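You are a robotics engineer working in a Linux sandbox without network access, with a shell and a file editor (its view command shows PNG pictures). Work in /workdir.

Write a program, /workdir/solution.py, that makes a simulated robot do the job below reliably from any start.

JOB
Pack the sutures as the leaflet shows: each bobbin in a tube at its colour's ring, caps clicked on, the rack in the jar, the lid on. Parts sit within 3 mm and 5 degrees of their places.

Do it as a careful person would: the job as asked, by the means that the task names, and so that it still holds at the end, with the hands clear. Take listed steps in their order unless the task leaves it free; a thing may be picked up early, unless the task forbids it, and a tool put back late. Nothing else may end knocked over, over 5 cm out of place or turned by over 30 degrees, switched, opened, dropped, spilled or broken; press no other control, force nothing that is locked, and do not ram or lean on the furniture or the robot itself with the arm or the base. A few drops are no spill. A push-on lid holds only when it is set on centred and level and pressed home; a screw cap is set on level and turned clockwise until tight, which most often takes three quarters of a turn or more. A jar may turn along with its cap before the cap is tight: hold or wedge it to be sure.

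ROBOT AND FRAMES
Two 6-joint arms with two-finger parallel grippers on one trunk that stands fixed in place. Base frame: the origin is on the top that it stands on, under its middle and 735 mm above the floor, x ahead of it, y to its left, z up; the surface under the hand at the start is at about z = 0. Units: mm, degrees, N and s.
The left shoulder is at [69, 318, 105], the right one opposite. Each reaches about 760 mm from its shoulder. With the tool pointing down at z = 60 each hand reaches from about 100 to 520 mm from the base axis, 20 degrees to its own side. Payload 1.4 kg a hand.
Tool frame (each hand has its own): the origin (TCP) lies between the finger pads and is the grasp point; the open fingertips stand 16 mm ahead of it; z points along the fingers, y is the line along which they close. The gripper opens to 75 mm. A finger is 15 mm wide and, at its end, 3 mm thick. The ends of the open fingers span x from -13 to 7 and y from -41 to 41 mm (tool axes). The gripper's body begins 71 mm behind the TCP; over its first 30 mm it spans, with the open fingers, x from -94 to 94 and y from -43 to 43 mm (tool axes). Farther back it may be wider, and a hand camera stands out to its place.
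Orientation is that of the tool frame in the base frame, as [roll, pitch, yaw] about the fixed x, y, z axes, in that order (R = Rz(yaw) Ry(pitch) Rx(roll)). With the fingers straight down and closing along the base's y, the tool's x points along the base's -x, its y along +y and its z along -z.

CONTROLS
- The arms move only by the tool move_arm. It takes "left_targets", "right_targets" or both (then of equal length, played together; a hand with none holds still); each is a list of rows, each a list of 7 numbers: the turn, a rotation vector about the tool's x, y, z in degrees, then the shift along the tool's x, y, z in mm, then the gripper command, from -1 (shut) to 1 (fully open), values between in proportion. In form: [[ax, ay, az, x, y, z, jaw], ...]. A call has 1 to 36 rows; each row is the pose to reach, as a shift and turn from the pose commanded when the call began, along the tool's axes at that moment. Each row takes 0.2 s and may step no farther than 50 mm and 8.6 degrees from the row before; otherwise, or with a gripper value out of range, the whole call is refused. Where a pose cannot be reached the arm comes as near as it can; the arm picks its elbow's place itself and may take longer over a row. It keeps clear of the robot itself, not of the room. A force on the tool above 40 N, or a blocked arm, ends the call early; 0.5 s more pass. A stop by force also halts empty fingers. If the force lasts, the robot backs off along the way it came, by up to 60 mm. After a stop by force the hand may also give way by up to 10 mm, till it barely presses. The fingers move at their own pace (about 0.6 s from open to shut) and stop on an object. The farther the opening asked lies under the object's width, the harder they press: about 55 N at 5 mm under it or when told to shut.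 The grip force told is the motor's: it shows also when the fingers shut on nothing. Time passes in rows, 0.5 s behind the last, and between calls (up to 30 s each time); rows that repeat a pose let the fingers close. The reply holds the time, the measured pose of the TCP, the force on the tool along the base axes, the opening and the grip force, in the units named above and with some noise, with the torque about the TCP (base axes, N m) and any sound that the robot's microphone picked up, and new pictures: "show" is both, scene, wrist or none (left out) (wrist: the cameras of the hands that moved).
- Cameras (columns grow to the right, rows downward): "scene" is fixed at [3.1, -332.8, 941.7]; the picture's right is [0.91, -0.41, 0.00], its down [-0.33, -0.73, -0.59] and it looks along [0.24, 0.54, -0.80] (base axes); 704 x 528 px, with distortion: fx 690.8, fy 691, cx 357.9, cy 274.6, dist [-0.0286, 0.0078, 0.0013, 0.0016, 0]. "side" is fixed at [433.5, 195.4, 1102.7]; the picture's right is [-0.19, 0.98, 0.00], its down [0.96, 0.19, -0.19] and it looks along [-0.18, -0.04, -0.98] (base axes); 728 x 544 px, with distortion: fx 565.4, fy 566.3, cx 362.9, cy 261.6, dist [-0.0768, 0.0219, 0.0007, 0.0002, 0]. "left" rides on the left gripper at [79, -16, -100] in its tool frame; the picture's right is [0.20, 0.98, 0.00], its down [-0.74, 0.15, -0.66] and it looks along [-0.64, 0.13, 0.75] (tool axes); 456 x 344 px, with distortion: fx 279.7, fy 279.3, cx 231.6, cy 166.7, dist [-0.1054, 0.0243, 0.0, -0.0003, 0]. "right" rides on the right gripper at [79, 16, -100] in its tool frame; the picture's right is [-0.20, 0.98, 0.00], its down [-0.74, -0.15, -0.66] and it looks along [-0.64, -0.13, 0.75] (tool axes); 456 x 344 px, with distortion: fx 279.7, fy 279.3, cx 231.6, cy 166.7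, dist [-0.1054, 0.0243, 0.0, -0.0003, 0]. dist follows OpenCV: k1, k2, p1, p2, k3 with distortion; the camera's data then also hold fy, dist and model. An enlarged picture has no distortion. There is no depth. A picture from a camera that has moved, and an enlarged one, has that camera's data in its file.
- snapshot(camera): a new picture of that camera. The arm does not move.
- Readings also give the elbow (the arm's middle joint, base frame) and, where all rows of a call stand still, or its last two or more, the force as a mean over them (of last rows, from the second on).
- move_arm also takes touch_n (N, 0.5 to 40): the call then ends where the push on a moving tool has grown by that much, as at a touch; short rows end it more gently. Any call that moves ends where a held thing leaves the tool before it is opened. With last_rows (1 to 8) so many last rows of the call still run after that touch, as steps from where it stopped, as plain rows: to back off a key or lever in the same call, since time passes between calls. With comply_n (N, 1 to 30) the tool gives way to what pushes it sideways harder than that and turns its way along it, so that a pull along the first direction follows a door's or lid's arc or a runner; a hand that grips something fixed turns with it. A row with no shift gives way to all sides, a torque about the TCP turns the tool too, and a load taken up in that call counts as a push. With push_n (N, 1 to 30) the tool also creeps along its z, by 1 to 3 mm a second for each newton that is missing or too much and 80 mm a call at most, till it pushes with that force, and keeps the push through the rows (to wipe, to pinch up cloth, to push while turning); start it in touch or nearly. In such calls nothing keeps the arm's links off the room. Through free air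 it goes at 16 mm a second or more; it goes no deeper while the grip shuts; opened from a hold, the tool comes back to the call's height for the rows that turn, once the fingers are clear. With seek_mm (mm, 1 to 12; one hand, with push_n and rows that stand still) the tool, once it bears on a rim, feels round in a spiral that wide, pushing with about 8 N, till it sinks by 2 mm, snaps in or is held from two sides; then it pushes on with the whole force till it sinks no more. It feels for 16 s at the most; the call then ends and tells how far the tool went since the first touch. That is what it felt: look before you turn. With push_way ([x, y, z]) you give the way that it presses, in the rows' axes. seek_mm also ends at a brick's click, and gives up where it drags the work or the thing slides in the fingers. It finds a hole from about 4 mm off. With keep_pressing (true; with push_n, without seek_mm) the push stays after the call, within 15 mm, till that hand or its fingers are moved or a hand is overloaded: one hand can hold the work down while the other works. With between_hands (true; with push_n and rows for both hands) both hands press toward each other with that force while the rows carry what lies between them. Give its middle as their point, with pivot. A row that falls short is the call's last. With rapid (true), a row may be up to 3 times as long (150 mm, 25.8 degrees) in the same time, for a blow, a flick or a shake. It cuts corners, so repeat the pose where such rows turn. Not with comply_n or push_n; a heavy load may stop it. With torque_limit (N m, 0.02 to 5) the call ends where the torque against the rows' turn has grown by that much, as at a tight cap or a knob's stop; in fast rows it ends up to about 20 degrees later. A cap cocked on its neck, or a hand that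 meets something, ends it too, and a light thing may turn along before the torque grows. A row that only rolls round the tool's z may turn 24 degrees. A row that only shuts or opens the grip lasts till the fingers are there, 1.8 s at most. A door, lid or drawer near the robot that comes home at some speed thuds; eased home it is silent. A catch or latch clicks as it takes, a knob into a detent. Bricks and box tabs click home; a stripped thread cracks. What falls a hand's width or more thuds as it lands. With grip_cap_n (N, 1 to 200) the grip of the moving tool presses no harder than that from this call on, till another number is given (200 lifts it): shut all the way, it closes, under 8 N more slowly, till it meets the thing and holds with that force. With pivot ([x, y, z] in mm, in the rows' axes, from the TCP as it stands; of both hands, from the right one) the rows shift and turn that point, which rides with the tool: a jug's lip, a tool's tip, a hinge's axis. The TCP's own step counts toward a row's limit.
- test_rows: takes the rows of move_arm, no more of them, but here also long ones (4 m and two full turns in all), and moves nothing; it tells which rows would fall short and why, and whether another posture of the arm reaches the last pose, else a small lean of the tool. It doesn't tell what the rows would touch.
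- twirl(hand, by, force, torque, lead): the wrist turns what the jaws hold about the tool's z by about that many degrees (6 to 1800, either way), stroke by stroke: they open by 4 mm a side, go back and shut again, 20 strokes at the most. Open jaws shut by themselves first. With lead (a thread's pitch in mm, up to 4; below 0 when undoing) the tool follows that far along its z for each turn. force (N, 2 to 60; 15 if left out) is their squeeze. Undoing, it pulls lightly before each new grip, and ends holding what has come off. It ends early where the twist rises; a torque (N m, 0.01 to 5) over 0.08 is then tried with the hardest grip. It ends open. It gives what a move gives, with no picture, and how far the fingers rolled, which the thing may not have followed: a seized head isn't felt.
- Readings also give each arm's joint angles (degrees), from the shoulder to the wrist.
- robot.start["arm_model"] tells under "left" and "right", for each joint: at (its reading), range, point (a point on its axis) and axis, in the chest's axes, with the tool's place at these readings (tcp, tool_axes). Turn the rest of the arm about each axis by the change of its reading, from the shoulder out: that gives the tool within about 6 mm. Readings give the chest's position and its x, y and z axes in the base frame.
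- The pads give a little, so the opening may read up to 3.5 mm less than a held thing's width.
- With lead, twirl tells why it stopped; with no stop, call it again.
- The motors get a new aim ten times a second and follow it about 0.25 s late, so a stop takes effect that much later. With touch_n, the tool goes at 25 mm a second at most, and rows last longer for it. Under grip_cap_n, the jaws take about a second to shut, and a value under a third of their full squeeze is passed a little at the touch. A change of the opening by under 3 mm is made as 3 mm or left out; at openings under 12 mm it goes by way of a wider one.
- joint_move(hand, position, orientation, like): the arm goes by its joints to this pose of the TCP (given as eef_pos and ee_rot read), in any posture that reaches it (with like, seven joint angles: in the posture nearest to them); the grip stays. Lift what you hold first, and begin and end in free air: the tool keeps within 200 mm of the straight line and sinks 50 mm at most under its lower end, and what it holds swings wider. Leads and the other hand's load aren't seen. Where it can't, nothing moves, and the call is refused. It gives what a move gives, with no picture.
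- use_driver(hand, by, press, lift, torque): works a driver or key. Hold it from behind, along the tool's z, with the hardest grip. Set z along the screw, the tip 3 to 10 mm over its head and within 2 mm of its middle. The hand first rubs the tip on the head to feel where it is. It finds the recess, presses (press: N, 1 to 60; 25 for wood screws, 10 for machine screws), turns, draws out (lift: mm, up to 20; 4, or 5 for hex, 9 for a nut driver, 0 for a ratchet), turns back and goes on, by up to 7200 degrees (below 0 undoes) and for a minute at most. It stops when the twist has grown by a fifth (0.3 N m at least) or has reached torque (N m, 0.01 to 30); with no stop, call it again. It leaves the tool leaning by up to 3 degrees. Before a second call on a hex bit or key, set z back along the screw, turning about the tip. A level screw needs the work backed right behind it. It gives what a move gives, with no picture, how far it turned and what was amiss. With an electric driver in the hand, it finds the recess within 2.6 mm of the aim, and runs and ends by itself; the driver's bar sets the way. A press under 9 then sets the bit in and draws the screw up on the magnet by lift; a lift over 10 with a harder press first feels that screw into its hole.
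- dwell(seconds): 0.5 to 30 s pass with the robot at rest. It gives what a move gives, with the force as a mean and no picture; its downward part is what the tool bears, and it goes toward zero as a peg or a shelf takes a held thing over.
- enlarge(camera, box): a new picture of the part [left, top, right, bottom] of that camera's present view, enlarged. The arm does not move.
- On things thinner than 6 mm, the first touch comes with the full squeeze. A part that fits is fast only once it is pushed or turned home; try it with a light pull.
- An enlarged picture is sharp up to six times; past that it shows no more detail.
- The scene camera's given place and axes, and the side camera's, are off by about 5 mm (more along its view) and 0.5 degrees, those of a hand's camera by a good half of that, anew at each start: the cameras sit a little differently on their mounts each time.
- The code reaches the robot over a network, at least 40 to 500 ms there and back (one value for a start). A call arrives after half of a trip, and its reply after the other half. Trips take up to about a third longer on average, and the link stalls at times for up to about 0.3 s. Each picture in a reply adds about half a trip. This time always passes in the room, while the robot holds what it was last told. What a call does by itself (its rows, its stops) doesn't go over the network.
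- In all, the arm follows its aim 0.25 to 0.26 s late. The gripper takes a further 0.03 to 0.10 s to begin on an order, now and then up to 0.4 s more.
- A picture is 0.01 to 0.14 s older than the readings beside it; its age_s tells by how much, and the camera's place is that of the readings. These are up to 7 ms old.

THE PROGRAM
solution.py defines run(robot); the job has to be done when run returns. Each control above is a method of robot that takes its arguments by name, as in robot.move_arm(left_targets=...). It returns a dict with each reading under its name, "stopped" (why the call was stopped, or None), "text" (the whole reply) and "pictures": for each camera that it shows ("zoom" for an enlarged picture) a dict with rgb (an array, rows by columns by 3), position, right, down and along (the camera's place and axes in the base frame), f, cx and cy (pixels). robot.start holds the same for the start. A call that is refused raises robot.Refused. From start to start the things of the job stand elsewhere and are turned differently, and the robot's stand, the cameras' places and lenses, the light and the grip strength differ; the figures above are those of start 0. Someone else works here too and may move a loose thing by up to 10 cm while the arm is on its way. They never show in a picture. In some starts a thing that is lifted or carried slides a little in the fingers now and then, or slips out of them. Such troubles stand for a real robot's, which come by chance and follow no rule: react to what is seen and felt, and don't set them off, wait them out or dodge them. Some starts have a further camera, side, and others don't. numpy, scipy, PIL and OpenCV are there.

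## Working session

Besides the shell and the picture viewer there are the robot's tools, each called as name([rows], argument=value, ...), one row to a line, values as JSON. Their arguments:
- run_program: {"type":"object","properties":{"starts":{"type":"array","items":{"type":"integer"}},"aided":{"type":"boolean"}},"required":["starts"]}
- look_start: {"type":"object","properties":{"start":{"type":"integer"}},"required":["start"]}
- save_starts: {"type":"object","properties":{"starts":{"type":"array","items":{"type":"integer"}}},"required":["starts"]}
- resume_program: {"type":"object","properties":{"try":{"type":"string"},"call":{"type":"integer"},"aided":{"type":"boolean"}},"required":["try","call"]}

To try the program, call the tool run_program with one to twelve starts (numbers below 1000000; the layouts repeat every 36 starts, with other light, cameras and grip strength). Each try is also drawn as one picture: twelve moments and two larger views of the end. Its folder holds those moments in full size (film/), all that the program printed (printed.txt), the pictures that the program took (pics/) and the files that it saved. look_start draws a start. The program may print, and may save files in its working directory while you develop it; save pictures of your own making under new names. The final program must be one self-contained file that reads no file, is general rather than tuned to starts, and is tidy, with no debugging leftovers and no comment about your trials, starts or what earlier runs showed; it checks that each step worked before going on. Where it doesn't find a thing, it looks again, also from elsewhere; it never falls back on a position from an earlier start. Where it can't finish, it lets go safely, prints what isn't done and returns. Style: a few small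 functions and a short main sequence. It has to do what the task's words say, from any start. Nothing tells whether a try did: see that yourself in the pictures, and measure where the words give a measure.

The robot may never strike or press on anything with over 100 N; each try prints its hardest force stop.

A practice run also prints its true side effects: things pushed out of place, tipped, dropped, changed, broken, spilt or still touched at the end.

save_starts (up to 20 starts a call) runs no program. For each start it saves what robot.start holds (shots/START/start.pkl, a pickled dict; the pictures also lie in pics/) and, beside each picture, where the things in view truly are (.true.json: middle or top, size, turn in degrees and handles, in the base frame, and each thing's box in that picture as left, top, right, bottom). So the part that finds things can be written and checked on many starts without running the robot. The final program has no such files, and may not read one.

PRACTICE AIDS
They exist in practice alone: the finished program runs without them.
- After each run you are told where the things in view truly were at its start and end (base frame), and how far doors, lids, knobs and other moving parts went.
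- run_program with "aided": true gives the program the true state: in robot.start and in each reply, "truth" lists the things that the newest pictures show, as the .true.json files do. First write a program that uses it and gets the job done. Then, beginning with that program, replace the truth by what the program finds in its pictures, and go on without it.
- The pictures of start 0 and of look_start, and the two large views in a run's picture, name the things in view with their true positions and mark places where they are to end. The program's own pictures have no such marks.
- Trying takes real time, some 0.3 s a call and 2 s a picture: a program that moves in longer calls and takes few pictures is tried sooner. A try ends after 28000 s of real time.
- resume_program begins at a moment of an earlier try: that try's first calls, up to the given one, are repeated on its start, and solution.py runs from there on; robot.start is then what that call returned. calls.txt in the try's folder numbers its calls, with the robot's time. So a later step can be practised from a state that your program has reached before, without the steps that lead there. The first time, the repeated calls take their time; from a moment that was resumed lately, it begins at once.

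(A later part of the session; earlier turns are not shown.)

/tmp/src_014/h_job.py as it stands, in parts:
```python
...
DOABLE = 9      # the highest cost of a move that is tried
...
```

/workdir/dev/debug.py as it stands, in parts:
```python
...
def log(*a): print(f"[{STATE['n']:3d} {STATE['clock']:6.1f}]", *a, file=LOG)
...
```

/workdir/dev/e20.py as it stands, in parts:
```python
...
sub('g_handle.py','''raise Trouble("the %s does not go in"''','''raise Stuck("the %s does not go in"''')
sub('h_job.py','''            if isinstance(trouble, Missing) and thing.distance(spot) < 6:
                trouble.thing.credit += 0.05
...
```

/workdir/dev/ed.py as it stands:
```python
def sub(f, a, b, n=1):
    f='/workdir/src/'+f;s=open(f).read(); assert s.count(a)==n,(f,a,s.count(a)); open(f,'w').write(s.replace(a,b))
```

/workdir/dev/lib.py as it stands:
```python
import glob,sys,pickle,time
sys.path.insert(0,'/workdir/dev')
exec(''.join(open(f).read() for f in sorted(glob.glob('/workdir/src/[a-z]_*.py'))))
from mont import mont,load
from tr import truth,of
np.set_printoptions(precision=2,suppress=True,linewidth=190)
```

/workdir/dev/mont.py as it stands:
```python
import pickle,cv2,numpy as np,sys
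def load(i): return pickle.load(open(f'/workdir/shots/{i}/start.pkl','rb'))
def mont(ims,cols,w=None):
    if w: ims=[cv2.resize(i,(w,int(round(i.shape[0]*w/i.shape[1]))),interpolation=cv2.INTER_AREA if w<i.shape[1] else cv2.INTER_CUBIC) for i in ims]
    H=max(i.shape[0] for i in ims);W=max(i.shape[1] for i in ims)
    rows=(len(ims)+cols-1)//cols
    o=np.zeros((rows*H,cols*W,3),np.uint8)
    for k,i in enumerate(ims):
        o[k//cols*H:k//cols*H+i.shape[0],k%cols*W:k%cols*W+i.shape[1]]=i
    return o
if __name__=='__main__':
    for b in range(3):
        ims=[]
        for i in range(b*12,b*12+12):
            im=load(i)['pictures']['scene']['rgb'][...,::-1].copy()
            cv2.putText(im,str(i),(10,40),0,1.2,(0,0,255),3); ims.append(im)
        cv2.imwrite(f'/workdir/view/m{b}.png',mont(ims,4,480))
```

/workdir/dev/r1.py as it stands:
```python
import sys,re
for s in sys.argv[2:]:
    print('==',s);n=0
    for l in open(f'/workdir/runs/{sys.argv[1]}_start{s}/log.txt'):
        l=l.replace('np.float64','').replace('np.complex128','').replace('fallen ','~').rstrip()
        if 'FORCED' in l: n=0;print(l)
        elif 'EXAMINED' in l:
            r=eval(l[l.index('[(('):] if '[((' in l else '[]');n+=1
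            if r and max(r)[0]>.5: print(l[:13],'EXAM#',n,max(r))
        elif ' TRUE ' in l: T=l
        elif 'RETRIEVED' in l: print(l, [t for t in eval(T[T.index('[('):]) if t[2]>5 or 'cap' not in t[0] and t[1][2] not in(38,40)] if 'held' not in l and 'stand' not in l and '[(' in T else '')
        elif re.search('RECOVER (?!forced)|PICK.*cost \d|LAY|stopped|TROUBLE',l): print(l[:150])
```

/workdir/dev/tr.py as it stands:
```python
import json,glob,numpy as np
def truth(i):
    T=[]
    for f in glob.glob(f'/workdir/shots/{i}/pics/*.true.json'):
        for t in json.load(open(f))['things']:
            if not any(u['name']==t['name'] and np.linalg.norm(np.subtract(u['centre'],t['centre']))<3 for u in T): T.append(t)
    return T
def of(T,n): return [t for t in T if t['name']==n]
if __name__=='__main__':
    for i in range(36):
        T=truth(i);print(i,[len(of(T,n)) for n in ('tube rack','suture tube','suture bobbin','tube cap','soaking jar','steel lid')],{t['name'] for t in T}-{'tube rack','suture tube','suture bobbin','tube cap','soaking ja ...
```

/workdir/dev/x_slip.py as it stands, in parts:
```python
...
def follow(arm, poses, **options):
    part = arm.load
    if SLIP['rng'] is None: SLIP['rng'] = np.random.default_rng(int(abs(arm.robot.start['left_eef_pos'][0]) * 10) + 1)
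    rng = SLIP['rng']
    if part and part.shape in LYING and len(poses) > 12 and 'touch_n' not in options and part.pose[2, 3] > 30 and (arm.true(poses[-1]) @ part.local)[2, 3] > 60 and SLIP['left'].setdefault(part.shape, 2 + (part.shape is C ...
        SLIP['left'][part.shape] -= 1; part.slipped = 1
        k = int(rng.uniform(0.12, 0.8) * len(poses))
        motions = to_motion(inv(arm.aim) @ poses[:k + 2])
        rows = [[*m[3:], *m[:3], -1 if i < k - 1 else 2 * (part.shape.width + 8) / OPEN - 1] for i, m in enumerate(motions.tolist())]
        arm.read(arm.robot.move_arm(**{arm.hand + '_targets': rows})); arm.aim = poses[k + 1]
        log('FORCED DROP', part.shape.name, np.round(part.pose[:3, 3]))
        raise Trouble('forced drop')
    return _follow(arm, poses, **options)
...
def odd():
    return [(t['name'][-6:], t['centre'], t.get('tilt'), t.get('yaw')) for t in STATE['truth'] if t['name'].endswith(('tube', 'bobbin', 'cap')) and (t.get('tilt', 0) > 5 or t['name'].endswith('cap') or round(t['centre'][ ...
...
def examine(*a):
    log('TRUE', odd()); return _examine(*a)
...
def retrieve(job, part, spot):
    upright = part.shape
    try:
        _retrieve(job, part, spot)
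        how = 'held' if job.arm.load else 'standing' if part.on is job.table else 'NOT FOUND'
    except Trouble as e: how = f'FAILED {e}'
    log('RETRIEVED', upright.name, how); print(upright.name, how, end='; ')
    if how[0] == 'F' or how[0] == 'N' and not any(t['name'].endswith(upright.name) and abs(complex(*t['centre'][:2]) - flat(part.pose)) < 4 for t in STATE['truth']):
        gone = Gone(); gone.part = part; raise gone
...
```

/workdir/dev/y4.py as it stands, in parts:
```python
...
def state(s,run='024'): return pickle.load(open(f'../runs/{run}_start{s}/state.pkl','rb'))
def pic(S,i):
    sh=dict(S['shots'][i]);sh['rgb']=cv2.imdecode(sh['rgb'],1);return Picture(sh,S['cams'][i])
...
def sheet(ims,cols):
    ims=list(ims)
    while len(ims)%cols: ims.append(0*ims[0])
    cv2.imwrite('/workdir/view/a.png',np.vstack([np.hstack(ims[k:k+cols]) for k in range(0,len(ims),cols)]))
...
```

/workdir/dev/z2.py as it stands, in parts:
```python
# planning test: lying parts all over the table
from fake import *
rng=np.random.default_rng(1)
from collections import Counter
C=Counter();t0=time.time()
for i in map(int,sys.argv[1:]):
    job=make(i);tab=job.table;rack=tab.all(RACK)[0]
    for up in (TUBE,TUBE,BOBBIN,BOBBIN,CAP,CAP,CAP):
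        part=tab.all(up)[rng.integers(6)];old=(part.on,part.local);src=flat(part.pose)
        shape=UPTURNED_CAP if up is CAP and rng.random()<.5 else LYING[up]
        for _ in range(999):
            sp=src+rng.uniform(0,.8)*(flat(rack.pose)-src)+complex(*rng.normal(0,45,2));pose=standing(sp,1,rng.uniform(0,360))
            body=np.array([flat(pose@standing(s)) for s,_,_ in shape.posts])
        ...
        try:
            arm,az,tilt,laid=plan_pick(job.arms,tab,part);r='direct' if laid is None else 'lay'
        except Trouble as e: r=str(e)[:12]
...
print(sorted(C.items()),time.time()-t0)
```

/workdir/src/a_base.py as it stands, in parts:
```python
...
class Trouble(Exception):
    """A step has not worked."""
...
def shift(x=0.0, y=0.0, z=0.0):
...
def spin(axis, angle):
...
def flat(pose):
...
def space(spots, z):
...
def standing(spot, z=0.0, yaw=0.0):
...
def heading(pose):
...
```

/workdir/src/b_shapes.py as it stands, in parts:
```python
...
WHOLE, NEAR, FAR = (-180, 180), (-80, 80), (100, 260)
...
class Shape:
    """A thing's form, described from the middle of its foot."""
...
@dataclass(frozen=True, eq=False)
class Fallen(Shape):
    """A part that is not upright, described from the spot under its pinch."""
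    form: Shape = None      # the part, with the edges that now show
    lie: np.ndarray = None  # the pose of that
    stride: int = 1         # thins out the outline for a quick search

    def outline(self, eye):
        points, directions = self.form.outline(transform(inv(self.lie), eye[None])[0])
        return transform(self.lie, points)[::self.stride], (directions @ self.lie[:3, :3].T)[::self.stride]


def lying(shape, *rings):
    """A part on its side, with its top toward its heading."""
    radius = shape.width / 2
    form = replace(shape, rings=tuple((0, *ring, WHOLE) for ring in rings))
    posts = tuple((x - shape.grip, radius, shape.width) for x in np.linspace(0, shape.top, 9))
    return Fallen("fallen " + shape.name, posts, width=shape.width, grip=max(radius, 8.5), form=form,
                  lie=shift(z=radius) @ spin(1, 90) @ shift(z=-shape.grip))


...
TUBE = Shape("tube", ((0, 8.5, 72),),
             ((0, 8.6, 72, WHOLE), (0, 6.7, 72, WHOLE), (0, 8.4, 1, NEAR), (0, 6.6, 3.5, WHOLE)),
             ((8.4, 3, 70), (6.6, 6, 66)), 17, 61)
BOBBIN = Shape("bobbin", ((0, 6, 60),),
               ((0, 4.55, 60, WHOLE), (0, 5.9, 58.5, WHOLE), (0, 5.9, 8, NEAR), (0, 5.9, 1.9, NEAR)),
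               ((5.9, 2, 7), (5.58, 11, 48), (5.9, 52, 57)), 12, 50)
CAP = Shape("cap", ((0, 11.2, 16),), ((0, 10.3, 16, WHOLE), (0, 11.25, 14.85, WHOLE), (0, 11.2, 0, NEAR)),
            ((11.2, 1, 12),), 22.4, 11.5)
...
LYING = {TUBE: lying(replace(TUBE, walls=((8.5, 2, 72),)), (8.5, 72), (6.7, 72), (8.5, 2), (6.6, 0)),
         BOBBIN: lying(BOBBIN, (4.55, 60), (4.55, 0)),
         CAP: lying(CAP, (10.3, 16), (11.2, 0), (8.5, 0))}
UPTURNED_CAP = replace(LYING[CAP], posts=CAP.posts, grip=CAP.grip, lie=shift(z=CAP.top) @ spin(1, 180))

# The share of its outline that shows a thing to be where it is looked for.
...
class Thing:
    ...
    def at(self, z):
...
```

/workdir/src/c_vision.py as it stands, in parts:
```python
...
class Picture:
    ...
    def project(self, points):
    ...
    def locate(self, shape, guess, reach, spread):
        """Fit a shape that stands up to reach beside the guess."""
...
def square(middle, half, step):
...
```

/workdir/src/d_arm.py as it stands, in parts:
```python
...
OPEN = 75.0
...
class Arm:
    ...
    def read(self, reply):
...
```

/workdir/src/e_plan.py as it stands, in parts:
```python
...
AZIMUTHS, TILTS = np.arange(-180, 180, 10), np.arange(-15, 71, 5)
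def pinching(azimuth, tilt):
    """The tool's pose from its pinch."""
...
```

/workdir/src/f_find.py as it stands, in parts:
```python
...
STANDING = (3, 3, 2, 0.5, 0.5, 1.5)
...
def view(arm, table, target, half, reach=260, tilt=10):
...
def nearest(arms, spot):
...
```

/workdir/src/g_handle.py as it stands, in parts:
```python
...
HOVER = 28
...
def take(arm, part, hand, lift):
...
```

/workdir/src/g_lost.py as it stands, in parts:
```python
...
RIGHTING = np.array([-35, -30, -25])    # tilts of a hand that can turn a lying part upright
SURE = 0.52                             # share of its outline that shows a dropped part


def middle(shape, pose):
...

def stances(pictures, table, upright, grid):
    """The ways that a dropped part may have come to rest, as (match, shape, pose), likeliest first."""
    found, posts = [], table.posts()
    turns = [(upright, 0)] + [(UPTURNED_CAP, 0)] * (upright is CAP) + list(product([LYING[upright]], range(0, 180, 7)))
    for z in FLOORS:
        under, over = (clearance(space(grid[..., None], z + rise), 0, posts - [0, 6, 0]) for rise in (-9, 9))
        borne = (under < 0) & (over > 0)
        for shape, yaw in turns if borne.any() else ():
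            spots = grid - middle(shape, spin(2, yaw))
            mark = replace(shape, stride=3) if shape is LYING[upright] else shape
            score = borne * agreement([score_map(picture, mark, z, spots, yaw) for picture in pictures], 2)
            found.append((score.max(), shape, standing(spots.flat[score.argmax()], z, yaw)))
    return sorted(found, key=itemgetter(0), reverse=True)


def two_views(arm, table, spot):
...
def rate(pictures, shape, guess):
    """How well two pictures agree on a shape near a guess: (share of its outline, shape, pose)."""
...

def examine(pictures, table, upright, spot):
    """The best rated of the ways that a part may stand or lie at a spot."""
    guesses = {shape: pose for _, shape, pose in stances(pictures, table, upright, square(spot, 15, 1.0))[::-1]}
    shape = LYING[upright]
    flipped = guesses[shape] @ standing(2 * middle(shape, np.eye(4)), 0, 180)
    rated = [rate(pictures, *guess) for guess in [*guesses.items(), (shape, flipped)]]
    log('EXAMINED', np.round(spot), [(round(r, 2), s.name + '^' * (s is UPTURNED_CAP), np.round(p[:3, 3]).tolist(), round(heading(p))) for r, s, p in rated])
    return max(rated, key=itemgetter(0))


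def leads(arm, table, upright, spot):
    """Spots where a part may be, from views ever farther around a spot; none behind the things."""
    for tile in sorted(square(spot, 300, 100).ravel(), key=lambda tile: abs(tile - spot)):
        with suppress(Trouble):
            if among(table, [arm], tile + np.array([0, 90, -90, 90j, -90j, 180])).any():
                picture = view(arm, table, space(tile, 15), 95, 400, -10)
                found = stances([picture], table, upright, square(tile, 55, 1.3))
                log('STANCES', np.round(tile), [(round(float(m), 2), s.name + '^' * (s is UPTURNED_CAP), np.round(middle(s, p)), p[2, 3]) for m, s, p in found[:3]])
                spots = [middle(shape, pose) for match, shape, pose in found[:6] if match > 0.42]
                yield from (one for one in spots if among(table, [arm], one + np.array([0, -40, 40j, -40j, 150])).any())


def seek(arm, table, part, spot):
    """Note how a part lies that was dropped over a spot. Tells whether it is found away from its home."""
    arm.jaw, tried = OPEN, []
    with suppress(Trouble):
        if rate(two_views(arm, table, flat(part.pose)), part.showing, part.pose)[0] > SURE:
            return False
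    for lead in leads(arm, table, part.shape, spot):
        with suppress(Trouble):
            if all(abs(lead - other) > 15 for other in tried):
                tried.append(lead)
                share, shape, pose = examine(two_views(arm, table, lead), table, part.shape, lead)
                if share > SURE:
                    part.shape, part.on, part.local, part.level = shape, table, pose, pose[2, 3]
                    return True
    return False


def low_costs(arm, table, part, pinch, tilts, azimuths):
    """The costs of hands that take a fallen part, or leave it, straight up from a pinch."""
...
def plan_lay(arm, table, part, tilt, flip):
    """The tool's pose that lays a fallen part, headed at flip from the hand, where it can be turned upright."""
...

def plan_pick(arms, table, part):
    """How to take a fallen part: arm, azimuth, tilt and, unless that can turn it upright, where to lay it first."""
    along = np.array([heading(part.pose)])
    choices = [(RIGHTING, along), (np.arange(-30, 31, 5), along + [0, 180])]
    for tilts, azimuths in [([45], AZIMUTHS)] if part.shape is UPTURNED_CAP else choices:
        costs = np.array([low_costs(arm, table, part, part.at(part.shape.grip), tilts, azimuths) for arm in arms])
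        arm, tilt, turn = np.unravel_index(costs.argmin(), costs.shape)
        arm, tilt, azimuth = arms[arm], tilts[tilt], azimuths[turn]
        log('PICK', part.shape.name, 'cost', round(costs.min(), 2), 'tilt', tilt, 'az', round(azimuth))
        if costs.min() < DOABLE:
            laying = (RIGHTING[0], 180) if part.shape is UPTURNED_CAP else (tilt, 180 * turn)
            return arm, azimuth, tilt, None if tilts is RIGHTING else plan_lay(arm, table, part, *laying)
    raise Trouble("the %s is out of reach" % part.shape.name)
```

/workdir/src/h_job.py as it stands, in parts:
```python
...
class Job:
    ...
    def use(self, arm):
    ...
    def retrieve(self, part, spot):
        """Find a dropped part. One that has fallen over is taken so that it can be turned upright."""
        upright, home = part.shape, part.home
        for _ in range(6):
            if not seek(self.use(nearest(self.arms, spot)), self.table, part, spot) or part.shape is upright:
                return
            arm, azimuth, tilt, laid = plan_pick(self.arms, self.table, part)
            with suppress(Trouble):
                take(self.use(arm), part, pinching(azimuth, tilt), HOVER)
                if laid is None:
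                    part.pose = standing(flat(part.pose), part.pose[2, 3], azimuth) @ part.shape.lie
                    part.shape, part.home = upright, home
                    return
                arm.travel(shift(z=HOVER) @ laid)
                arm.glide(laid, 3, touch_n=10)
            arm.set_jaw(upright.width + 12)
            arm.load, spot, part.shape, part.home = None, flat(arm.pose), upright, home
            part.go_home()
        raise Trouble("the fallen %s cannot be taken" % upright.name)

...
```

```bash
cd /workdir; sed -n '/^\[130/,/^\[160/p' runs/026_start24/log.txt | grep "STANCES\|EXAMINED\|TRUE" | sed 's/np.float64//g; s/np.complex128//g' | cut -c1-230 | head -12; echo; sed -n '/^\[801/,/^\[809/p' runs/026_start8/log.txt | cut -c1-200 | tail -14;  echo; grep -h "EXAMINED" runs/026_start{3,8,205}/log.txt | grep cap | sed 's/np.float64//g; s/np.complex128//g; s/fallen /~/g' | grep "(0\.[5-9]" | cut -c1-260
```

```text
[137  412.1] STANCES (383-45j) [(0.53, 'fallen tube', (366-47j), (1.0)), (0.52, 'fallen tube', (366-49j), (1.0)), (0.49, 'fallen tube', (366-54j), (1.0))]
[141  428.2] TRUE [('e tube', [369.0, -54.0, 9.0], 90, -52.0), ('be cap', [362.0, -422.0, 12.0], 0, 65.0)]
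[141  428.2] EXAMINED (366-47j) [((0.42), 'fallen tube', [384.0, -39.0, -2.0], 35), ((0.13), 'tube', [351.0, -46.0, 1.0], 0), ((0.49), 'fallen tube', [347.0, -67.0, 1.0], -144)]
[143  431.7] STANCES (383-145j) [(0.53, 'tube', (379-186j), (1.0)), (0.4, 'fallen tube', (357-195j), (1.0)), (0.38, 'fallen tube', (361-195j), (1.0))]
[147  448.0] TRUE [('e tube', [369.0, -54.0, 9.0], 90, -52.0), ('be cap', [362.0, -422.0, 12.0], 0, 65.0)]
[147  448.0] EXAMINED (379-186j) [((0.28), 'fallen tube', [413.0, -170.0, 1.0], 34), ((0.22), 'tube', [370.0, -192.0, 2.0], 0), ((0.25), 'fallen tube', [374.0, -198.0, 2.0], -144)]
[150  461.2] STANCES (283-45j) [(0.57, 'tube', (295-11j), (27.0)), (0.52, 'tube', (309-29j), (1.0)), (0.44, 'fallen tube', (328-82j), (27.0))]
[154  478.2] TRUE [('e tube', [369.0, -54.0, 9.0], 90, -52.0), ('be cap', [362.0, -422.0, 12.0], 0, 65.0)]
[154  478.2] EXAMINED (295-11j) [((0.21), 'fallen tube', [301.0, 12.0, 27.0], 56), ((0.48), 'tube', [283.0, -17.0, 25.0], 0), ((0.21), 'fallen tube', [274.0, -27.0, 25.0], -125)]
[158  494.6] TRUE [('e tube', [369.0, -54.0, 9.0], 90, -52.0), ('be cap', [362.0, -422.0, 12.0], 0, 65.0)]
[158  494.6] EXAMINED (309-29j) [((0.37), 'fallen tube', [298.0, -27.0, 28.0], 140), ((0.3), 'tube', [313.0, -41.0, 27.0], 0), ((0.37), 'fallen tube', [339.0, -55.0, 25.0], -40)]
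[162  510.5] TRUE [('e tube', [369.0, -54.0, 9.0], 90, -52.0), ('be cap', [362.0, -422.0, 12.0], 0, 65.0)]

[801 2205.6]  fit cap pic801 share 0.64 at[166.9 316.6   0.5] lean[-0.1 -0. ] moved[-1.3 -0.7 -0.5  0.  -0.1  0. ] 
[801 2205.6]  fit fallen cap pic799 share 0.43 at[167.6 312.7   2. ] lean[-0.1  0.1] moved[-0.5  0.   1.   0.  -0.1  0.2] TRUTH-fit[ 91.4 -82.7  59.8] tilt 0
[801 2205.6]  fit fallen cap pic801 share 0.45 at[166.9 313.3   1.2] lean[ 0.1 -0.1] moved[-0.8  0.4  0.2 -0.   0.1  5. ] TRUTH-fit[ 92.1 -83.3  60.6] tilt 0
[801 2205.6] EXAMINED (169+318j) [(np.float64(0.4), 'fallen cap', [165.0, 318.0, 1.0], 126), (np.float64(0.72), 'fallen cap^', [168.0, 317.0, 2.0], 0), (np.float64(0.66), 'cap', [169.0, 317.0, 2.0], 0
[801 2205.6] PICK fallen cap cost 0.98 tilt 45 az 60
[801 2205.6] LAY 1.89 25
[802 2209.2]    l 11rows last[-55.8    0.56 -62.07   1.  ] pos[222.5 334.  181.5] F[ 0.1  0.3 -0.9] open 75.0 gf 0.0  
[803 2213.1]    l 16rows last[ 52.9  124.14 -14.24   1.  ] pos[143.8 444.1 181.3] F[-0.4 -1.1 -0.2] open 75.0 gf 0.1  
[804 2219.0]    r 25rows last[105.28 440.48 -77.53  -0.03] pos[ 465.1 -118.9  230.3] F[1.9 0.1 0.8] open 36.1 gf 0.1  
[805 2223.5]    r 30rows last[251.41 504.93  -2.95  -0.03] pos[178.5 273.9 191.4] F[0.3 2.  0.8] open 36.1 gf 0.0  
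[806 2223.5]  fit fallen cap pic806 share 0.00 at[167.7 316.8   2.1] lean[0. 0.] moved[-0. -0.  0.  0.  0. -0.] TRUTH-fit[ 91.3 -86.8  62.9] tilt 0
[807 2224.6]    r  1rows last[-0.    0.    0.   -0.08] pos[178.4 273.9 191.2] F[-0.7  0.3  0. ] open 36.1 gf 0.0  
[808 2226.2]    r 23rows last[ 274.32 -133.59 -287.99   -0.08] pos[176.  266.1 194.8] F[0.8 6.3 2.1] open 36.1 gf 0.0  
[809 2231.9]    r 36rows last[ 287.97 -103.3   -77.16   -0.08] pos[213.2  24.6  77.1] F[ 1.   3.1 -0.7] open 36.1 gf 0.0  

[936 2374.6] EXAMINED (230+313j) [((0.32), '~cap^', [237.0, 313.0, -0.0], 0), ((0.39), 'cap', [238.0, 314.0, -0.0], 0), ((0.57), '~cap', [230.0, 315.0, 2.0], 168), ((0.68), '~cap', [237.0, 313.0, 2.0], -13)]
[965 2453.3] EXAMINED (300-49j) [((0.45), '~cap', [297.0, -42.0, 1.0], 123), ((0.63), '~cap^', [299.0, -48.0, 3.0], 0), ((0.69), 'cap', [300.0, -48.0, 3.0], 0), ((0.45), '~cap', [301.0, -49.0, -0.0], -56)]
[707 1929.3] EXAMINED (265+145j) [((0.5), '~cap', [258.0, 164.0, 1.0], 58), ((0.53), '~cap^', [266.0, 145.0, 2.0], 0), ((0.48), 'cap', [265.0, 145.0, 1.0], 0), ((0.44), '~cap', [255.0, 157.0, 1.0], -122)]
[744 2041.0] EXAMINED (263+141j) [((0.38), '~cap', [251.0, 157.0, 1.0], 58), ((0.45), '~cap^', [273.0, 151.0, 1.0], 0), ((0.52), 'cap', [274.0, 150.0, 2.0], 0), ((0.28), '~cap', [247.0, 151.0, 1.0], -123)]
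[801 2205.6] EXAMINED (169+318j) [((0.4), '~cap', [165.0, 318.0, 1.0], 126), ((0.72), '~cap^', [168.0, 317.0, 2.0], 0), ((0.66), 'cap', [169.0, 317.0, 2.0], 0), ((0.42), '~cap', [167.0, 313.0, 1.0], -56)]
[744 1891.7] EXAMINED (304+18j) [((0.21), '~cap', [311.0, 10.0, 1.0], 119), ((0.51), 'cap', [305.0, 20.0, 3.0], 0), ((0.31), '~cap^', [304.0, 21.0, 2.0], 0), ((0.28), '~cap', [316.0, 2.0, 1.0], -55)]
[805 2141.1] EXAMINED (440+246j) [((0.51), '~cap', [445.0, 249.0, 1.0], 43), ((0.34), '~cap^', [441.0, 247.0, 1.0], 0), ((0.36), 'cap', [443.0, 246.0, 0.0], 0), ((0.48), '~cap', [440.0, 245.0, 2.0], -137)]
[813 2174.9] EXAMINED (435+270j) [((0.14), '~cap^', [451.0, 277.0, 27.0], 0), ((0.5), '~cap', [448.0, 274.0, 27.0], 88), ((0.22), 'cap', [450.0, 270.0, 27.0], 0), ((0.34), '~cap', [448.0, 267.0, 26.0], -92)]
[825 2216.3] EXAMINED (283-24j) [((0.25), '~cap', [289.0, -19.0, 1.0], 113), ((0.69), 'cap', [290.0, -30.0, 3.0], 0), ((0.28), '~cap^', [286.0, -25.0, 26.0], 0), ((0.27), '~cap', [293.0, -28.0, -0.0], -70)]
```

```bash
cd /workdir/dev; cat > z3.py <<'EOF'
from y4 import state,pic,draw,sheet
from lib import *
ims=[]
UP=Shape("upturned cap", CAP.posts, ((0, 11.2, 16, WHOLE), (0, 8.5, 16, WHOLE), (0, 8.5, 16, WHOLE), (0, 11.2, 1.2, NEAR)), ((11.2, 4, 15),), 22.4, 11.5)
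for s,ids,sp in ((3,(963,965),300-48j),(8,(742,744),274+150j),(8,(799,801),168+317j),(205,(823,825),290-30j),(8,(705,707),266+145j)):
    S=state(s,'026');out=[]
    for i in ids:
        p=pic(S,i);r=[p.locate(sh,standing(sp,1),3,STANDING) for sh in (CAP,UP)];out.append([round(x[1],2) for x in r])
        im=np.ascontiguousarray(p.shot['rgb'][...,::-1]);c=p.project(space(sp,9));ims.append(cv2.resize(cv2.getRectSubPix(im,(110,110),(float(c.real),float(c.imag))),(220,220),interpolation=cv2.INTER_CUBIC))
    print(s,sp,out,[[round(pic(S,ids[1]).locate(replace(UP,rings=((0,11.2,16,WHOLE),(0,r,16,WHOLE))),standing(sp,1),3,STANDING)[1],2)] for r in (7,7.5,8,8.5,9,9.5)])
sheet(ims,5)
EOF
python z3.py
```

```text
3 (300-48j) [[np.float64(0.71), np.float64(0.7)], [np.float64(0.72), np.float64(0.76)]] [[np.float64(0.57)], [np.float64(0.61)], [np.float64(0.69)], [np.float64(0.73)], [np.float64(0.68)], [np.float64(0.74)]]
8 (274+150j) [[np.float64(0.7), np.float64(0.56)], [np.float64(0.41), np.float64(0.43)]] [[np.float64(0.42)], [np.float64(0.38)], [np.float64(0.38)], [np.float64(0.39)], [np.float64(0.4)], [np.float64(0.39)]]
8 (168+317j) [[np.float64(0.75), np.float64(0.83)], [np.float64(0.63), np.float64(0.87)]] [[np.float64(0.55)], [np.float64(0.7)], [np.float64(0.79)], [np.float64(0.88)], [np.float64(0.77)], [np.float64(0.82)]]
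205 (290-30j) [[np.float64(0.87), np.float64(0.44)], [np.float64(0.63), np.float64(0.44)]] [[np.float64(0.58)], [np.float64(0.56)], [np.float64(0.55)], [np.float64(0.54)], [np.float64(0.53)], [np.float64(0.55)]]
8 (266+145j) [[np.float64(0.44), np.float64(0.41)], [np.float64(0.62), np.float64(0.9)]] [[np.float64(0.62)], [np.float64(0.63)], [np.float64(0.73)], [np.float64(0.91)], [np.float64(0.78)], [np.float64(0.77)]]
```

View /workdir/view/a.png

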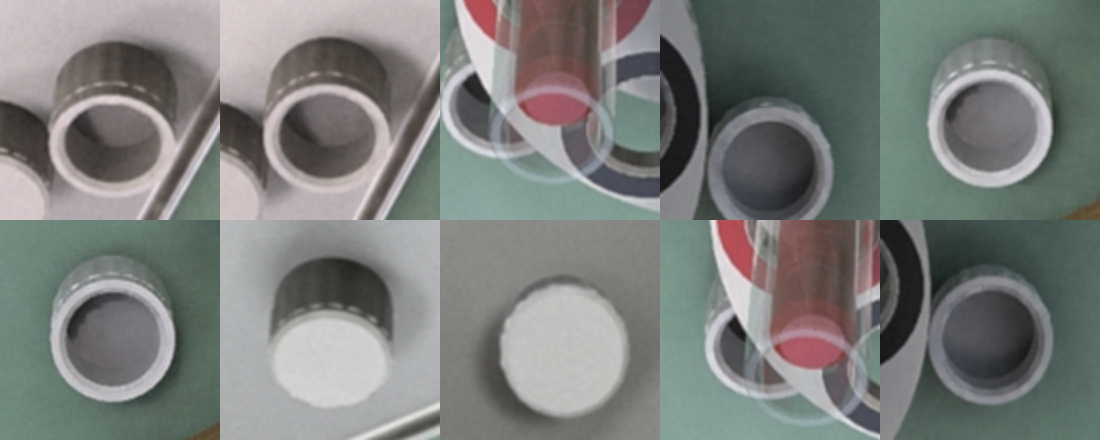

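```bash
cd /workdir/dev; cat > z4.py <<'EOF'
from y4 import state,pic,draw,sheet
from lib import *
P=[(state(s,'026'),ids,sp) for s,ids,sp in ((3,(963,965),300-48j),(8,(799,801),168+317j),(8,(705,707),266+145j),(205,(823,825),290-30j))]
P=[([pic(S,i) for i in ids],sp) for S,ids,sp in P]
for r in (8.4,8.6,8.8):
  for n in (2,4):
    UP=Shape("upturned cap", CAP.posts, n*((0, r, 16, WHOLE),)+((0, 11.2, 16, WHOLE),), ((11.2, 4, 15),), 22.4, 11.5)
    print(r,n,[(round(float(rate(p,UP,standing(sp,1))[0]),2),round(float(rate(p,CAP,standing(sp,1))[0]),2)) for p,sp in P])
EOF
python z4.py
```

```text
8.4 2 [(0.66, 0.69), (0.85, 0.66), (0.59, 0.5), (0.36, 0.69)]
8.4 4 [(0.73, 0.69), (0.88, 0.66), (0.61, 0.5), (0.27, 0.69)]
8.6 2 [(0.74, 0.69), (0.87, 0.66), (0.69, 0.5), (0.32, 0.69)]
8.6 4 [(0.79, 0.69), (0.9, 0.66), (0.67, 0.5), (0.28, 0.69)]
8.8 2 [(0.76, 0.69), (0.83, 0.66), (0.62, 0.5), (0.38, 0.69)]
8.8 4 [(0.83, 0.69), (0.83, 0.66), (0.65, 0.5), (0.26, 0.69)]
```

```bash
cd /workdir/dev; cat > /tmp/e3.py <<'EOF'
from ed import sub
sub('b_shapes.py','''UPTURNED_CAP = replace(LYING[CAP], posts=CAP.posts, grip=CAP.grip, lie=shift(z=CAP.top) @ spin(1, 180))
''','''UPTURNED_CAP = replace(CAP, name="upturned cap", rings=4 * ((0, 8.65, 16, WHOLE),) + ((0, 11.2, 16, WHOLE),))
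''')
sub('b_shapes.py','''class Fallen(Shape):
    """A part that is not upright, described from the spot under its pinch."""''','''class Fallen(Shape):
    """A part on its side, described from the spot under its pinch, with its top toward its heading."""''')
sub('b_shapes.py','''    """A part on its side, with its top toward its heading."""
    radius''','''    radius''')
sub('g_lost.py','''SURE = 0.52                             # share of its outline that shows a dropped part
''','''SURE = {TUBE: 0.45, BOBBIN: 0.55, CAP: 0.53}    # the share of its outline that shows a dropped part
''')
sub('g_lost.py','''def stances(pictures, table, upright, grid):
    """The ways that a dropped part may have come to rest, as (match, shape, pose), likeliest first."""
    found, posts = [], table.posts()
''','''def end_for_end(shape, pose):
    return pose @ standing(2 * middle(shape, np.eye(4)), 0, 180)


def stances(pictures, table, part, grid):
    """The ways that a dropped part may have come to rest, as (match, shape, pose), likeliest first."""
    upright, found = part.shape, []
    posts = table.posts(part if upright is CAP else None)       # the others' slots are looked at apart
''')
sub('g_lost.py',"0, posts - [0, 6, 0]) for rise","5, posts) for rise")
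sub('g_lost.py','''def examine(pictures, table, upright, spot):
    """The best rated of the ways that a part may stand or lie at a spot."""
    guesses = {shape: pose for _, shape, pose in stances(pictures, table, upright, square(spot, 15, 1.0))[::-1]}
    shape = LYING[upright]
    flipped = guesses[shape] @ standing(2 * middle(shape, np.eye(4)), 0, 180)
    rated = [rate(pictures, *guess) for guess in [*guesses.items(), (shape, flipped)]]
''','''def examine(pictures, table, part, spot):
    """The best rated of the ways that a part may stand or lie at a spot."""
    guesses = {shape: pose for _, shape, pose in stances(pictures, table, part, square(spot, 20, 1.0))[::-1]}
    shape = LYING[part.shape]
    rated = [rate(pictures, *guess) for guess in [*guesses.items(), (shape, end_for_end(shape, guesses[shape]))]]
''')
sub('g_lost.py','def leads(arm, table, upright, spot):','def leads(arm, table, part, spot):')
sub('g_lost.py','stances([picture], table, upright,','stances([picture], table, part,')
sub('g_lost.py','''    arm.jaw, tried = OPEN, []
    with suppress(Trouble):
        if rate(two_views(arm, table, flat(part.pose)), part.showing, part.pose)[0] > SURE:
            return False
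    for lead in leads(arm, table, part.shape, spot):
''','''    arm.jaw, tried, sure = OPEN, [], SURE[part.shape]
    with suppress(Trouble):
        if part.shape is not CAP and rate(two_views(arm, table, flat(part.pose)), part.showing, part.pose)[0] > sure:
            return False
    for lead in leads(arm, table, part, spot):
''')
sub('g_lost.py','table, part.shape, lead)','table, part, lead)')
sub('g_lost.py','if share > SURE:','if share > sure:')
s=open('../src/g_lost.py').read()
s=s[:s.index('def plan_pick')]+'''def plan_pick(arm, table, part):
    """How to take a fallen part: azimuth, tilt and, unless that can turn it upright, where to lay it first."""
    shape = part.shape
    ends = [part.pose] + [end_for_end(shape, part.pose)] * (shape is LYING[BOBBIN])     # whose ends are alike
    choices = [(RIGHTING, [0]), (np.arange(-30, 31, 5), [0, 180])] if shape is not UPTURNED_CAP else [([45], AZIMUTHS)]
    for (tilts, turns), end in product(choices, ends):
        part.pose, azimuths = end, heading(end) + np.array(turns)
        costs = low_costs(arm, table, part, part.at(shape.grip), tilts, azimuths)
        tilt, turn = np.unravel_index(costs.argmin(), costs.shape)
        log('PICK', shape.name, 'cost', round(costs.min(), 2), 'tilt', tilts[tilt], 'az', round(azimuths[turn]))
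        if costs.min() < DOABLE:
            laying = (RIGHTING[0], 180) if shape is UPTURNED_CAP else (tilts[tilt], turns[turn])
            return azimuths[turn], tilts[tilt], None if tilts is RIGHTING else plan_lay(arm, table, part, *laying)
    raise Trouble("the %s is out of reach" % shape.name)


'''
open('../src/g_lost.py','w').write(s)
sub('h_job.py','''            arm, azimuth, tilt, laid = plan_pick(self.arms, self.table, part)
            with suppress(Trouble):
                take(self.use(arm), part, pinching(azimuth, tilt), HOVER)
''','''            arm = self.use(nearest(self.arms, flat(part.pose)))
            azimuth, tilt, laid = plan_pick(arm, self.table, part)
            with suppress(Trouble):
                take(arm, part, pinching(azimuth, tilt), HOVER)
''')
EOF
PYTHONPATH=. python /tmp/e3.py; sed -i 's/arm,az,tilt,laid=plan_pick(job.arms,tab,part)/az,tilt,laid=plan_pick(nearest(job.arms,sp),tab,part)/' z2.py; python z2.py 0 3 8 24 5 14 27 11 20 33; cd ..; python - <<'EOF'
s=open('dev/x_slip.py').read()
s=s.replace("setdefault(part.shape, 2 + (part.shape is CAP))","setdefault(part.shape, 2)")
s=s.replace("if how[0] == 'F' or how[0] == 'N' and not any(","if how[0] == 'F' or how[0] == 'N' and upright is not CAP and not any(")
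s=s.replace("    except Trouble as e: how =","        if how[0] == 'N': view(job.arm, job.table, part.at(20), 200); log('TRUE', odd())\n    except Trouble as e: how =")
open('dev/x_slip.py','w').write(s)
EOF
sed -i "s/cost \\\\d/cost [0-9]/" dev/r1.py; ./build.sh dev/debug.py dev/x_slip.py
```

```text
[(('bobbin', 'direct'), 7), (('bobbin', 'lay'), 11), (('bobbin', 'the fallen b'), 2), (('cap', 'direct'), 2), (('cap', 'lay'), 9), (('cap', 'the fallen c'), 2), (('cap^', 'lay'), 13), (('cap^', 'the upturned'), 4), (('tube', 'direct'), 4), (('tube', 'lay'), 12), (('tube', 'the fallen t'), 4)] 19.253894805908203
1803 solution.py
```

run_program(starts=[205,14,5,11], aided=true)

```text
start 205: the program ran to its end; ended at 1771 s after 719 calls; force stops 0; side effects: none; picture: runs/027_start205/film.png
truly, at the start (base frame, mm): tube rack middle [292.0, 187.0, 59.0], turned -91.0 degrees; suture tube middle [458.0, 480.0, 41.0], turned -2.0 degrees; suture bobbin middle [243.0, 432.0, 35.0], turned -32.0 degrees; suture tube middle [456.0, 440.0, 41.0], turned -2.0 degrees; suture bobbin middle [307.0, 534.0, 35.0], turned -32.0 degrees; suture tube middle [455.0, 400.0, 41.0], turned -2.0 degrees; suture bobbin middle [200.0, 365.0, 35.0], turned -32.0 degrees; suture tube middle [453.0, 360.0, 41.0], turned -2.0 degrees; suture bobbin middle [286.0, 500.0, 35.0], turned -32.0 degrees; suture tube middle [452.0, 320.0, 41.0], turned -2.0 degrees; suture bobbin middle [222.0, 398.0, 35.0], turned -32.0 degrees; suture tube middle [450.0, 280.0, 41.0], turned -2.0 degrees; suture bobbin middle [264.0, 466.0, 35.0], turned -32.0 degrees; soaking jar middle [482.0, -116.0, 67.0], turned -28.0 degrees; steel lid middle [431.0, 81.0, 19.0], turned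 5.0 degrees; tube cap middle [252.0, 39.0, 12.0], turned -17.0 degrees
truly, at the end (base frame, mm): tube rack middle [291.0, 189.0, 59.0], turned -90.0 degrees; suture tube middle [259.0, 189.0, 40.0], turned -14.0 degrees; suture bobbin middle [243.0, 432.0, 35.0], turned -32.0 degrees; suture tube middle [275.0, 217.0, 40.0], turned -81.0 degrees; suture bobbin middle [307.0, 534.0, 35.0], turned -32.0 degrees; suture tube middle [275.0, 162.0, 40.0], turned 42.0 degrees; suture bobbin middle [200.0, 365.0, 35.0], turned -32.0 degrees; suture tube middle [307.0, 216.0, 40.0], turned -92.0 degrees; suture bobbin middle [286.0, 500.0, 35.0], turned -32.0 degrees; suture tube middle [487.0, 316.0, 29.0], turned 76.0 degrees; suture bobbin middle [366.0, 399.0, 6.0], turned 44.0 degrees; suture tube middle [461.0, 232.0, 9.0], turned -79.0 degrees; suture bobbin middle [264.0, 466.0, 35.0], turned -32.0 degrees; soaking jar middle [482.0, -116.0, 67.0], turned -28.0 degrees; steel lid middle [431.0, 81.0, 19.0], turned 5.0 degrees; tube cap middle [252.0, 39.0, 12.0], turned -17.0 degrees
tube FAILED the fallen tube is out of reach; tube NOT FOUND; bobbin held; Stopped: something is in the way of the bobbin. Not done: the bobbins in the tubes, the caps on the tubes.

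start 14: the program ran to its end; ended at 766 s after 281 calls; force stops 0; side effects: none; picture: runs/027_start14/film.png
truly, at the start (base frame, mm): tube rack middle [375.0, -89.0, 59.0], turned -1.0 degrees; suture tube middle [295.0, 150.0, 41.0], turned 49.0 degrees; suture bobbin middle [176.0, -133.0, 35.0], turned 16.0 degrees; suture tube middle [325.0, 124.0, 41.0], turned 49.0 degrees; suture bobbin middle [142.0, -18.0, 35.0], turned 16.0 degrees; suture tube middle [355.0, 97.0, 41.0], turned 49.0 degrees; suture bobbin middle [198.0, -210.0, 35.0], turned 16.0 degrees; suture tube middle [386.0, 71.0, 41.0], turned 49.0 degrees; suture bobbin middle [153.0, -57.0, 35.0], turned 16.0 degrees; suture tube middle [416.0, 45.0, 41.0], turned 49.0 degrees; suture bobbin middle [187.0, -172.0, 35.0], turned 16.0 degrees; suture tube middle [446.0, 18.0, 41.0], turned 49.0 degrees; suture bobbin middle [165.0, -95.0, 35.0], turned 16.0 degrees; soaking jar middle [718.0, -307.0, 67.0], turned -98.0 degrees; steel lid middle [552.0, -169.0, 19.0], turned 46.0 degrees; tube cap middle [441.0, -299.0, 12.0], turned 48.0 degrees
truly, at the end (base frame, mm): tube rack middle [372.0, -89.0, 59.0], turned -1.0 degrees; suture tube middle [345.0, -73.0, 40.0], turned -21.0 degrees; suture bobbin middle [176.0, -133.0, 35.0], turned 16.0 degrees; suture tube middle [526.0, -105.0, 9.0], turned -72.0 degrees; suture bobbin middle [142.0, -18.0, 35.0], turned 16.0 degrees; suture tube middle [344.0, -104.0, 40.0], turned 29.0 degrees; suture bobbin middle [198.0, -210.0, 35.0], turned 16.0 degrees; suture tube middle [232.0, -148.0, 8.0], turned 52.0 degrees; suture bobbin middle [153.0, -57.0, 35.0], turned 16.0 degrees; suture tube middle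 [416.0, 44.0, 41.0], turned 49.0 degrees; suture bobbin middle [187.0, -172.0, 35.0], turned 16.0 degrees; suture tube middle [371.0, -121.0, 40.0], turned 29.0 degrees; suture bobbin middle [165.0, -95.0, 35.0], turned 16.0 degrees; soaking jar middle [718.0, -307.0, 67.0], turned -98.0 degrees; steel lid middle [552.0, -169.0, 19.0], turned 46.0 degrees; tube cap middle [441.0, -299.0, 12.0], turned 48.0 degrees
tube FAILED the fallen tube is out of reach; tube FAILED the fallen tube is out of reach; Stopped: the tube is out of reach. Not done: the tubes in the rack, the bobbins in the tubes, the caps on the tubes.

start 5: the program ran to its end; ended at 2791 s after 828 calls; force stops 0; side effects: none; picture: runs/027_start5/film.png
truly, at the start (base frame, mm): tube rack middle [288.0, 126.0, 59.0], turned -142.0 degrees; suture tube middle [448.0, 360.0, 41.0], turned -1.0 degrees; suture bobbin middle [306.0, 346.0, 35.0], turned -15.0 degrees; suture tube middle [447.0, 320.0, 41.0], turned -1.0 degrees; suture bobbin middle [338.0, 461.0, 35.0], turned -15.0 degrees; suture tube middle [447.0, 280.0, 41.0], turned -1.0 degrees; suture bobbin middle [285.0, 268.0, 35.0], turned -15.0 degrees; suture tube middle [447.0, 240.0, 41.0], turned -1.0 degrees; suture bobbin middle [328.0, 423.0, 35.0], turned -15.0 degrees; suture tube middle [446.0, 200.0, 41.0], turned -1.0 degrees; suture bobbin middle [296.0, 307.0, 35.0], turned -15.0 degrees; suture tube middle [446.0, 160.0, 41.0], turned -1.0 degrees; suture bobbin middle [317.0, 384.0, 35.0], turned -15.0 degrees; soaking jar middle [451.0, -237.0, 67.0], turned 42.0 degrees; steel lid middle [435.0, -12.0, 19.0], turned 10.0 degrees; tube cap middle [193.0, -81.0, 12.0], turned 34.0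 degrees
truly, at the end (base frame, mm): tube rack middle [309.0, 44.0, 59.0], turned -72.0 degrees; suture tube middle [302.0, 13.0, 40.0], turned 69.0 degrees; suture bobbin middle [306.0, 346.0, 35.0], turned -15.0 degrees; suture tube middle [510.0, 278.0, 9.0], turned -170.0 degrees; suture bobbin middle [338.0, 461.0, 35.0], turned -15.0 degrees; suture tube middle [316.0, 75.0, 40.0], turned 110.0 degrees; suture bobbin middle [285.0, 268.0, 35.0], turned -15.0 degrees; suture tube middle [279.0, 35.0, 40.0], turned 11.0 degrees; suture bobbin middle [328.0, 423.0, 35.0], turned -15.0 degrees; suture tube middle [287.0, 65.0, 40.0], turned 34.0 degrees; suture bobbin middle [296.0, 307.0, 35.0], turned -15.0 degrees; suture tube middle [446.0, 160.0, 41.0], turned -1.0 degrees; suture bobbin middle [317.0, 384.0, 35.0], turned -15.0 degrees; soaking jar middle [451.0, -237.0, 67.0], turned 42.0 degrees; steel lid middle [435.0, -12.0, 19.0], turned 10.0 degrees; tube cap middle [193.0, -81.0, 12.0], turned 34.0 degrees
tube FAILED the fallen tube is out of reach; tube NOT FOUND; Stopped: the tube is out of reach. Not done: the tubes in the rack, the bobbins in the tubes, the caps on the tubes.

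start 11: the program ran to its end; ended at 3194 s after 1482 calls; force stops 0; side effects: none; picture: runs/027_start11/film.png
truly, at the start (base frame, mm): tube rack middle [202.0, 181.0, 59.0], turned 107.0 degrees; suture tube middle [341.0, 488.0, 41.0], turned -8.0 degrees; suture bobbin middle [215.0, 367.0, 35.0], turned 8.0 degrees; suture tube middle [335.0, 448.0, 41.0], turned -8.0 degrees; suture bobbin middle [198.0, 486.0, 35.0], turned 8.0 degrees; suture tube middle [330.0, 409.0, 41.0], turned -8.0 degrees; suture bobbin middle [226.0, 288.0, 35.0], turned 8.0 degrees; suture tube middle [324.0, 369.0, 41.0], turned -8.0 degrees; suture bobbin middle [204.0, 447.0, 35.0], turned 8.0 degrees; suture tube middle [319.0, 330.0, 41.0], turned -8.0 degrees; suture bobbin middle [220.0, 328.0, 35.0], turned 8.0 degrees; suture tube middle [313.0, 290.0, 41.0], turned -8.0 degrees; suture bobbin middle [209.0, 407.0, 35.0], turned 8.0 degrees; soaking jar middle [465.0, -167.0, 67.0], turned -134.0 degrees; steel lid middle [368.0, 46.0, 19.0], turned -2.0 degrees; tube cap middle [184.0, 29.0, 12.0], turned -11.0 degrees
truly, at the end (base frame, mm): tube rack middle [186.0, 209.0, 59.0], turned 111.0 degrees; suture tube middle [211.0, 189.0, 40.0], turned -57.0 degrees; suture bobbin middle [214.0, 221.0, 38.0], turned -120.0 degrees; suture tube middle [181.0, 178.0, 40.0], turned -123.0 degrees; suture bobbin middle [263.0, 188.0, 6.0], turned -152.0 degrees; suture tube middle [264.0, 278.0, 9.0], turned 164.0 degrees; suture bobbin middle [227.0, 292.0, 35.0], turned 8.0 degrees; suture tube middle [184.0, 270.0, 8.0], turned -20.0 degrees; suture bobbin middle [204.0, 450.0, 35.0], turned 8.0 degrees; suture tube middle [215.0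, 221.0, 40.0], turned 46.0 degrees; suture bobbin middle [181.0, 178.0, 38.0], turned -7.0 degrees; suture tube middle [191.0, 240.0, 40.0], turned -93.0 degrees; suture bobbin middle [212.0, 189.0, 38.0], turned -37.0 degrees; soaking jar middle [465.0, -167.0, 67.0], turned -134.0 degrees; steel lid middle [368.0, 46.0, 19.0], turned -2.0 degrees; tube cap middle [131.0, 7.0, 12.0], turned -4.0 degrees
tube NOT FOUND; tube FAILED the fallen tube is out of reach; bobbin standing; bobbin FAILED the fallen bobbin is out of reach; cap standing; cap held; Stopped: the cap is not where it was. Not done: the caps on the tubes.
```

```bash
cd /workdir; python dev/r1.py 027 205 14 5 11 | cut -c1-210
```

```text
== 205
[150  481.6] FORCED DROP tube [443. 194. 168.]
[162  528.5]  EXAM# 1 (0.65, '~tube', [438.0, 228.0, 1.0], -169)
[162  528.5] RETRIEVED tube FAILED the ~tube is out of reach [('e tube', [461.0, 232.0, 9.0], 90, -79.0)]
[222  633.2] FORCED DROP tube [548. 326. 169.]
[351 1167.7] RETRIEVED tube NOT FOUND [('e tube', [487.0, 316.0, 29.0], 54, 76.0), ('e tube', [461.0, 232.0, 9.0], 90, -79.0)]
[408 1265.5] FORCED DROP bobbin [304. 248. 157.]
[420 1312.3]  EXAM# 1 (0.71, '~bobbin', [283.0, 269.0, -0.0], 50)
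[420 1312.3] PICK ~bobbin cost 3.1 tilt -25 az 50
[431 1334.2] RETRIEVED bobbin held 
[543 1447.8] RECOVER the bobbin does not go in
[661 1583.8] RECOVER something is in the way of the bobbin
[671 1615.6] RECOVER something is in the way of the bobbin
[681 1647.6] RECOVER something is in the way of the bobbin
[691 1679.3] RECOVER something is in the way of the bobbin
[701 1710.7] RECOVER something is in the way of the bobbin
== 14
[149  544.4] FORCED DROP tube [384.  75. 161.]
[160  564.2]  EXAM# 1 (0.54, '~tube', [382.0, 99.0, 26.0], 138)
[160  564.2] RETRIEVED tube FAILED the ~tube is out of reach [('e tube', [232.0, -148.0, 8.0], 90, 52.0)]
[175  590.9] FORCED DROP tube [537. -62. 189.]
[186  613.4]  EXAM# 1 (0.51, '~tube', [549.0, -97.0, 1.0], 14)
[186  613.4] RETRIEVED tube FAILED the ~tube is out of reach [('e tube', [526.0, -105.0, 9.0], 90, -72.0), ('e tube', [232.0, -148.0, 8.0], 90, 52.0)]
== 5
[173  505.5] FORCED DROP tube [518. 223. 167.]
[279  914.0] PICK ~tube cost 0.06 tilt 15 az 35
[279  914.0] LAY 2.34 25
[430 1488.0] RETRIEVED tube FAILED the ~tube is out of reach [('e tube', [510.0, 278.0, 9.0], 90, -170.0)]
[441 1507.8] FORCED DROP tube [277. 150. 158.]
[599 2102.8] PICK ~tube cost 0.08 tilt 15 az 36
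[599 2102.8] LAY 2.34 25
[749 2654.0] RETRIEVED tube NOT FOUND [('e tube', [510.0, 278.0, 9.0], 90, -170.0)]
== 11
[172  481.5] FORCED DROP tube [185. 202. 157.]
[368 1202.2] RETRIEVED tube NOT FOUND [('e tube', [184.0, 221.0, 48.0], 91, 120.0)]
[455 1332.5] FORCED DROP tube [177. 173. 160.]
[522 1577.4]  EXAM# 10 (0.59, '~tube', [78.0, 300.0, 1.0], -12)
[522 1577.4] RETRIEVED tube FAILED the ~tube is out of reach [('e tube', [264.0, 278.0, 9.0], 90, 164.0), ('e tube', [184.0, 261.0, 9.0], 90, 79.0)]
[554 1625.4] FORCED DROP bobbin [244. 262. 158.]
[568 1670.3]  EXAM# 1 (0.84, 'bobbin', [240.0, 315.0, 27.0], 0)
[568 1670.3] RETRIEVED bobbin standing 
[627 1763.1] FORCED DROP bobbin [219. 216. 156.]
[643 1813.2]  EXAM# 2 (0.54, '~bobbin', [255.0, 204.0, 1.0], 119)
[768 2285.5]  EXAM# 20 (0.57, '~bobbin', [130.0, -54.0, -0.0], -101)
[770 2300.2] RETRIEVED bobbin FAILED the ~bobbin is out of reach [('bobbin', [263.0, 188.0, 6.0], 90, -152.0), ('e tube', [264.0, 278.0, 9.0], 90, 164.0), ('e tube', [184.0, 261.0, 9.0], 90, 79.0)]
[835 2389.7] FORCED DROP cap [190.  11. 154.]
[842 2417.6]  EXAM# 1 (0.8, 'cap', [184.0, 24.0, 3.0], 0)
[842 2417.6] RETRIEVED cap standing 
[854 2439.0] FORCED DROP cap [201. -43. 155.]
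[888 2570.0]  EXAM# 5 (0.53, '~cap', [208.0, -140.0, 2.0], 85)
[888 2570.0] PICK ~cap cost 1.89 tilt -25 az 85
[898 2583.7] RETRIEVED cap held 
[1013 2683.0] RECOVER the cap does not go in
[1124 2793.6] RECOVER the cap does not go in
[1247 2910.1] RECOVER the cap does not go in
[1378 3030.6] RECOVER the cap does not go in
[1398 3063.3]    r  9rows last[11.58  9.07 12.73 -1.  ] pos[201.6 -25.7  27.5] F[ 2.2  1.3 -0.4] open 20.7 gf 37.1 {'touch_n': 10} {'stopped': "stoppe
[1463 3149.9] RECOVER the cap does not go in
```

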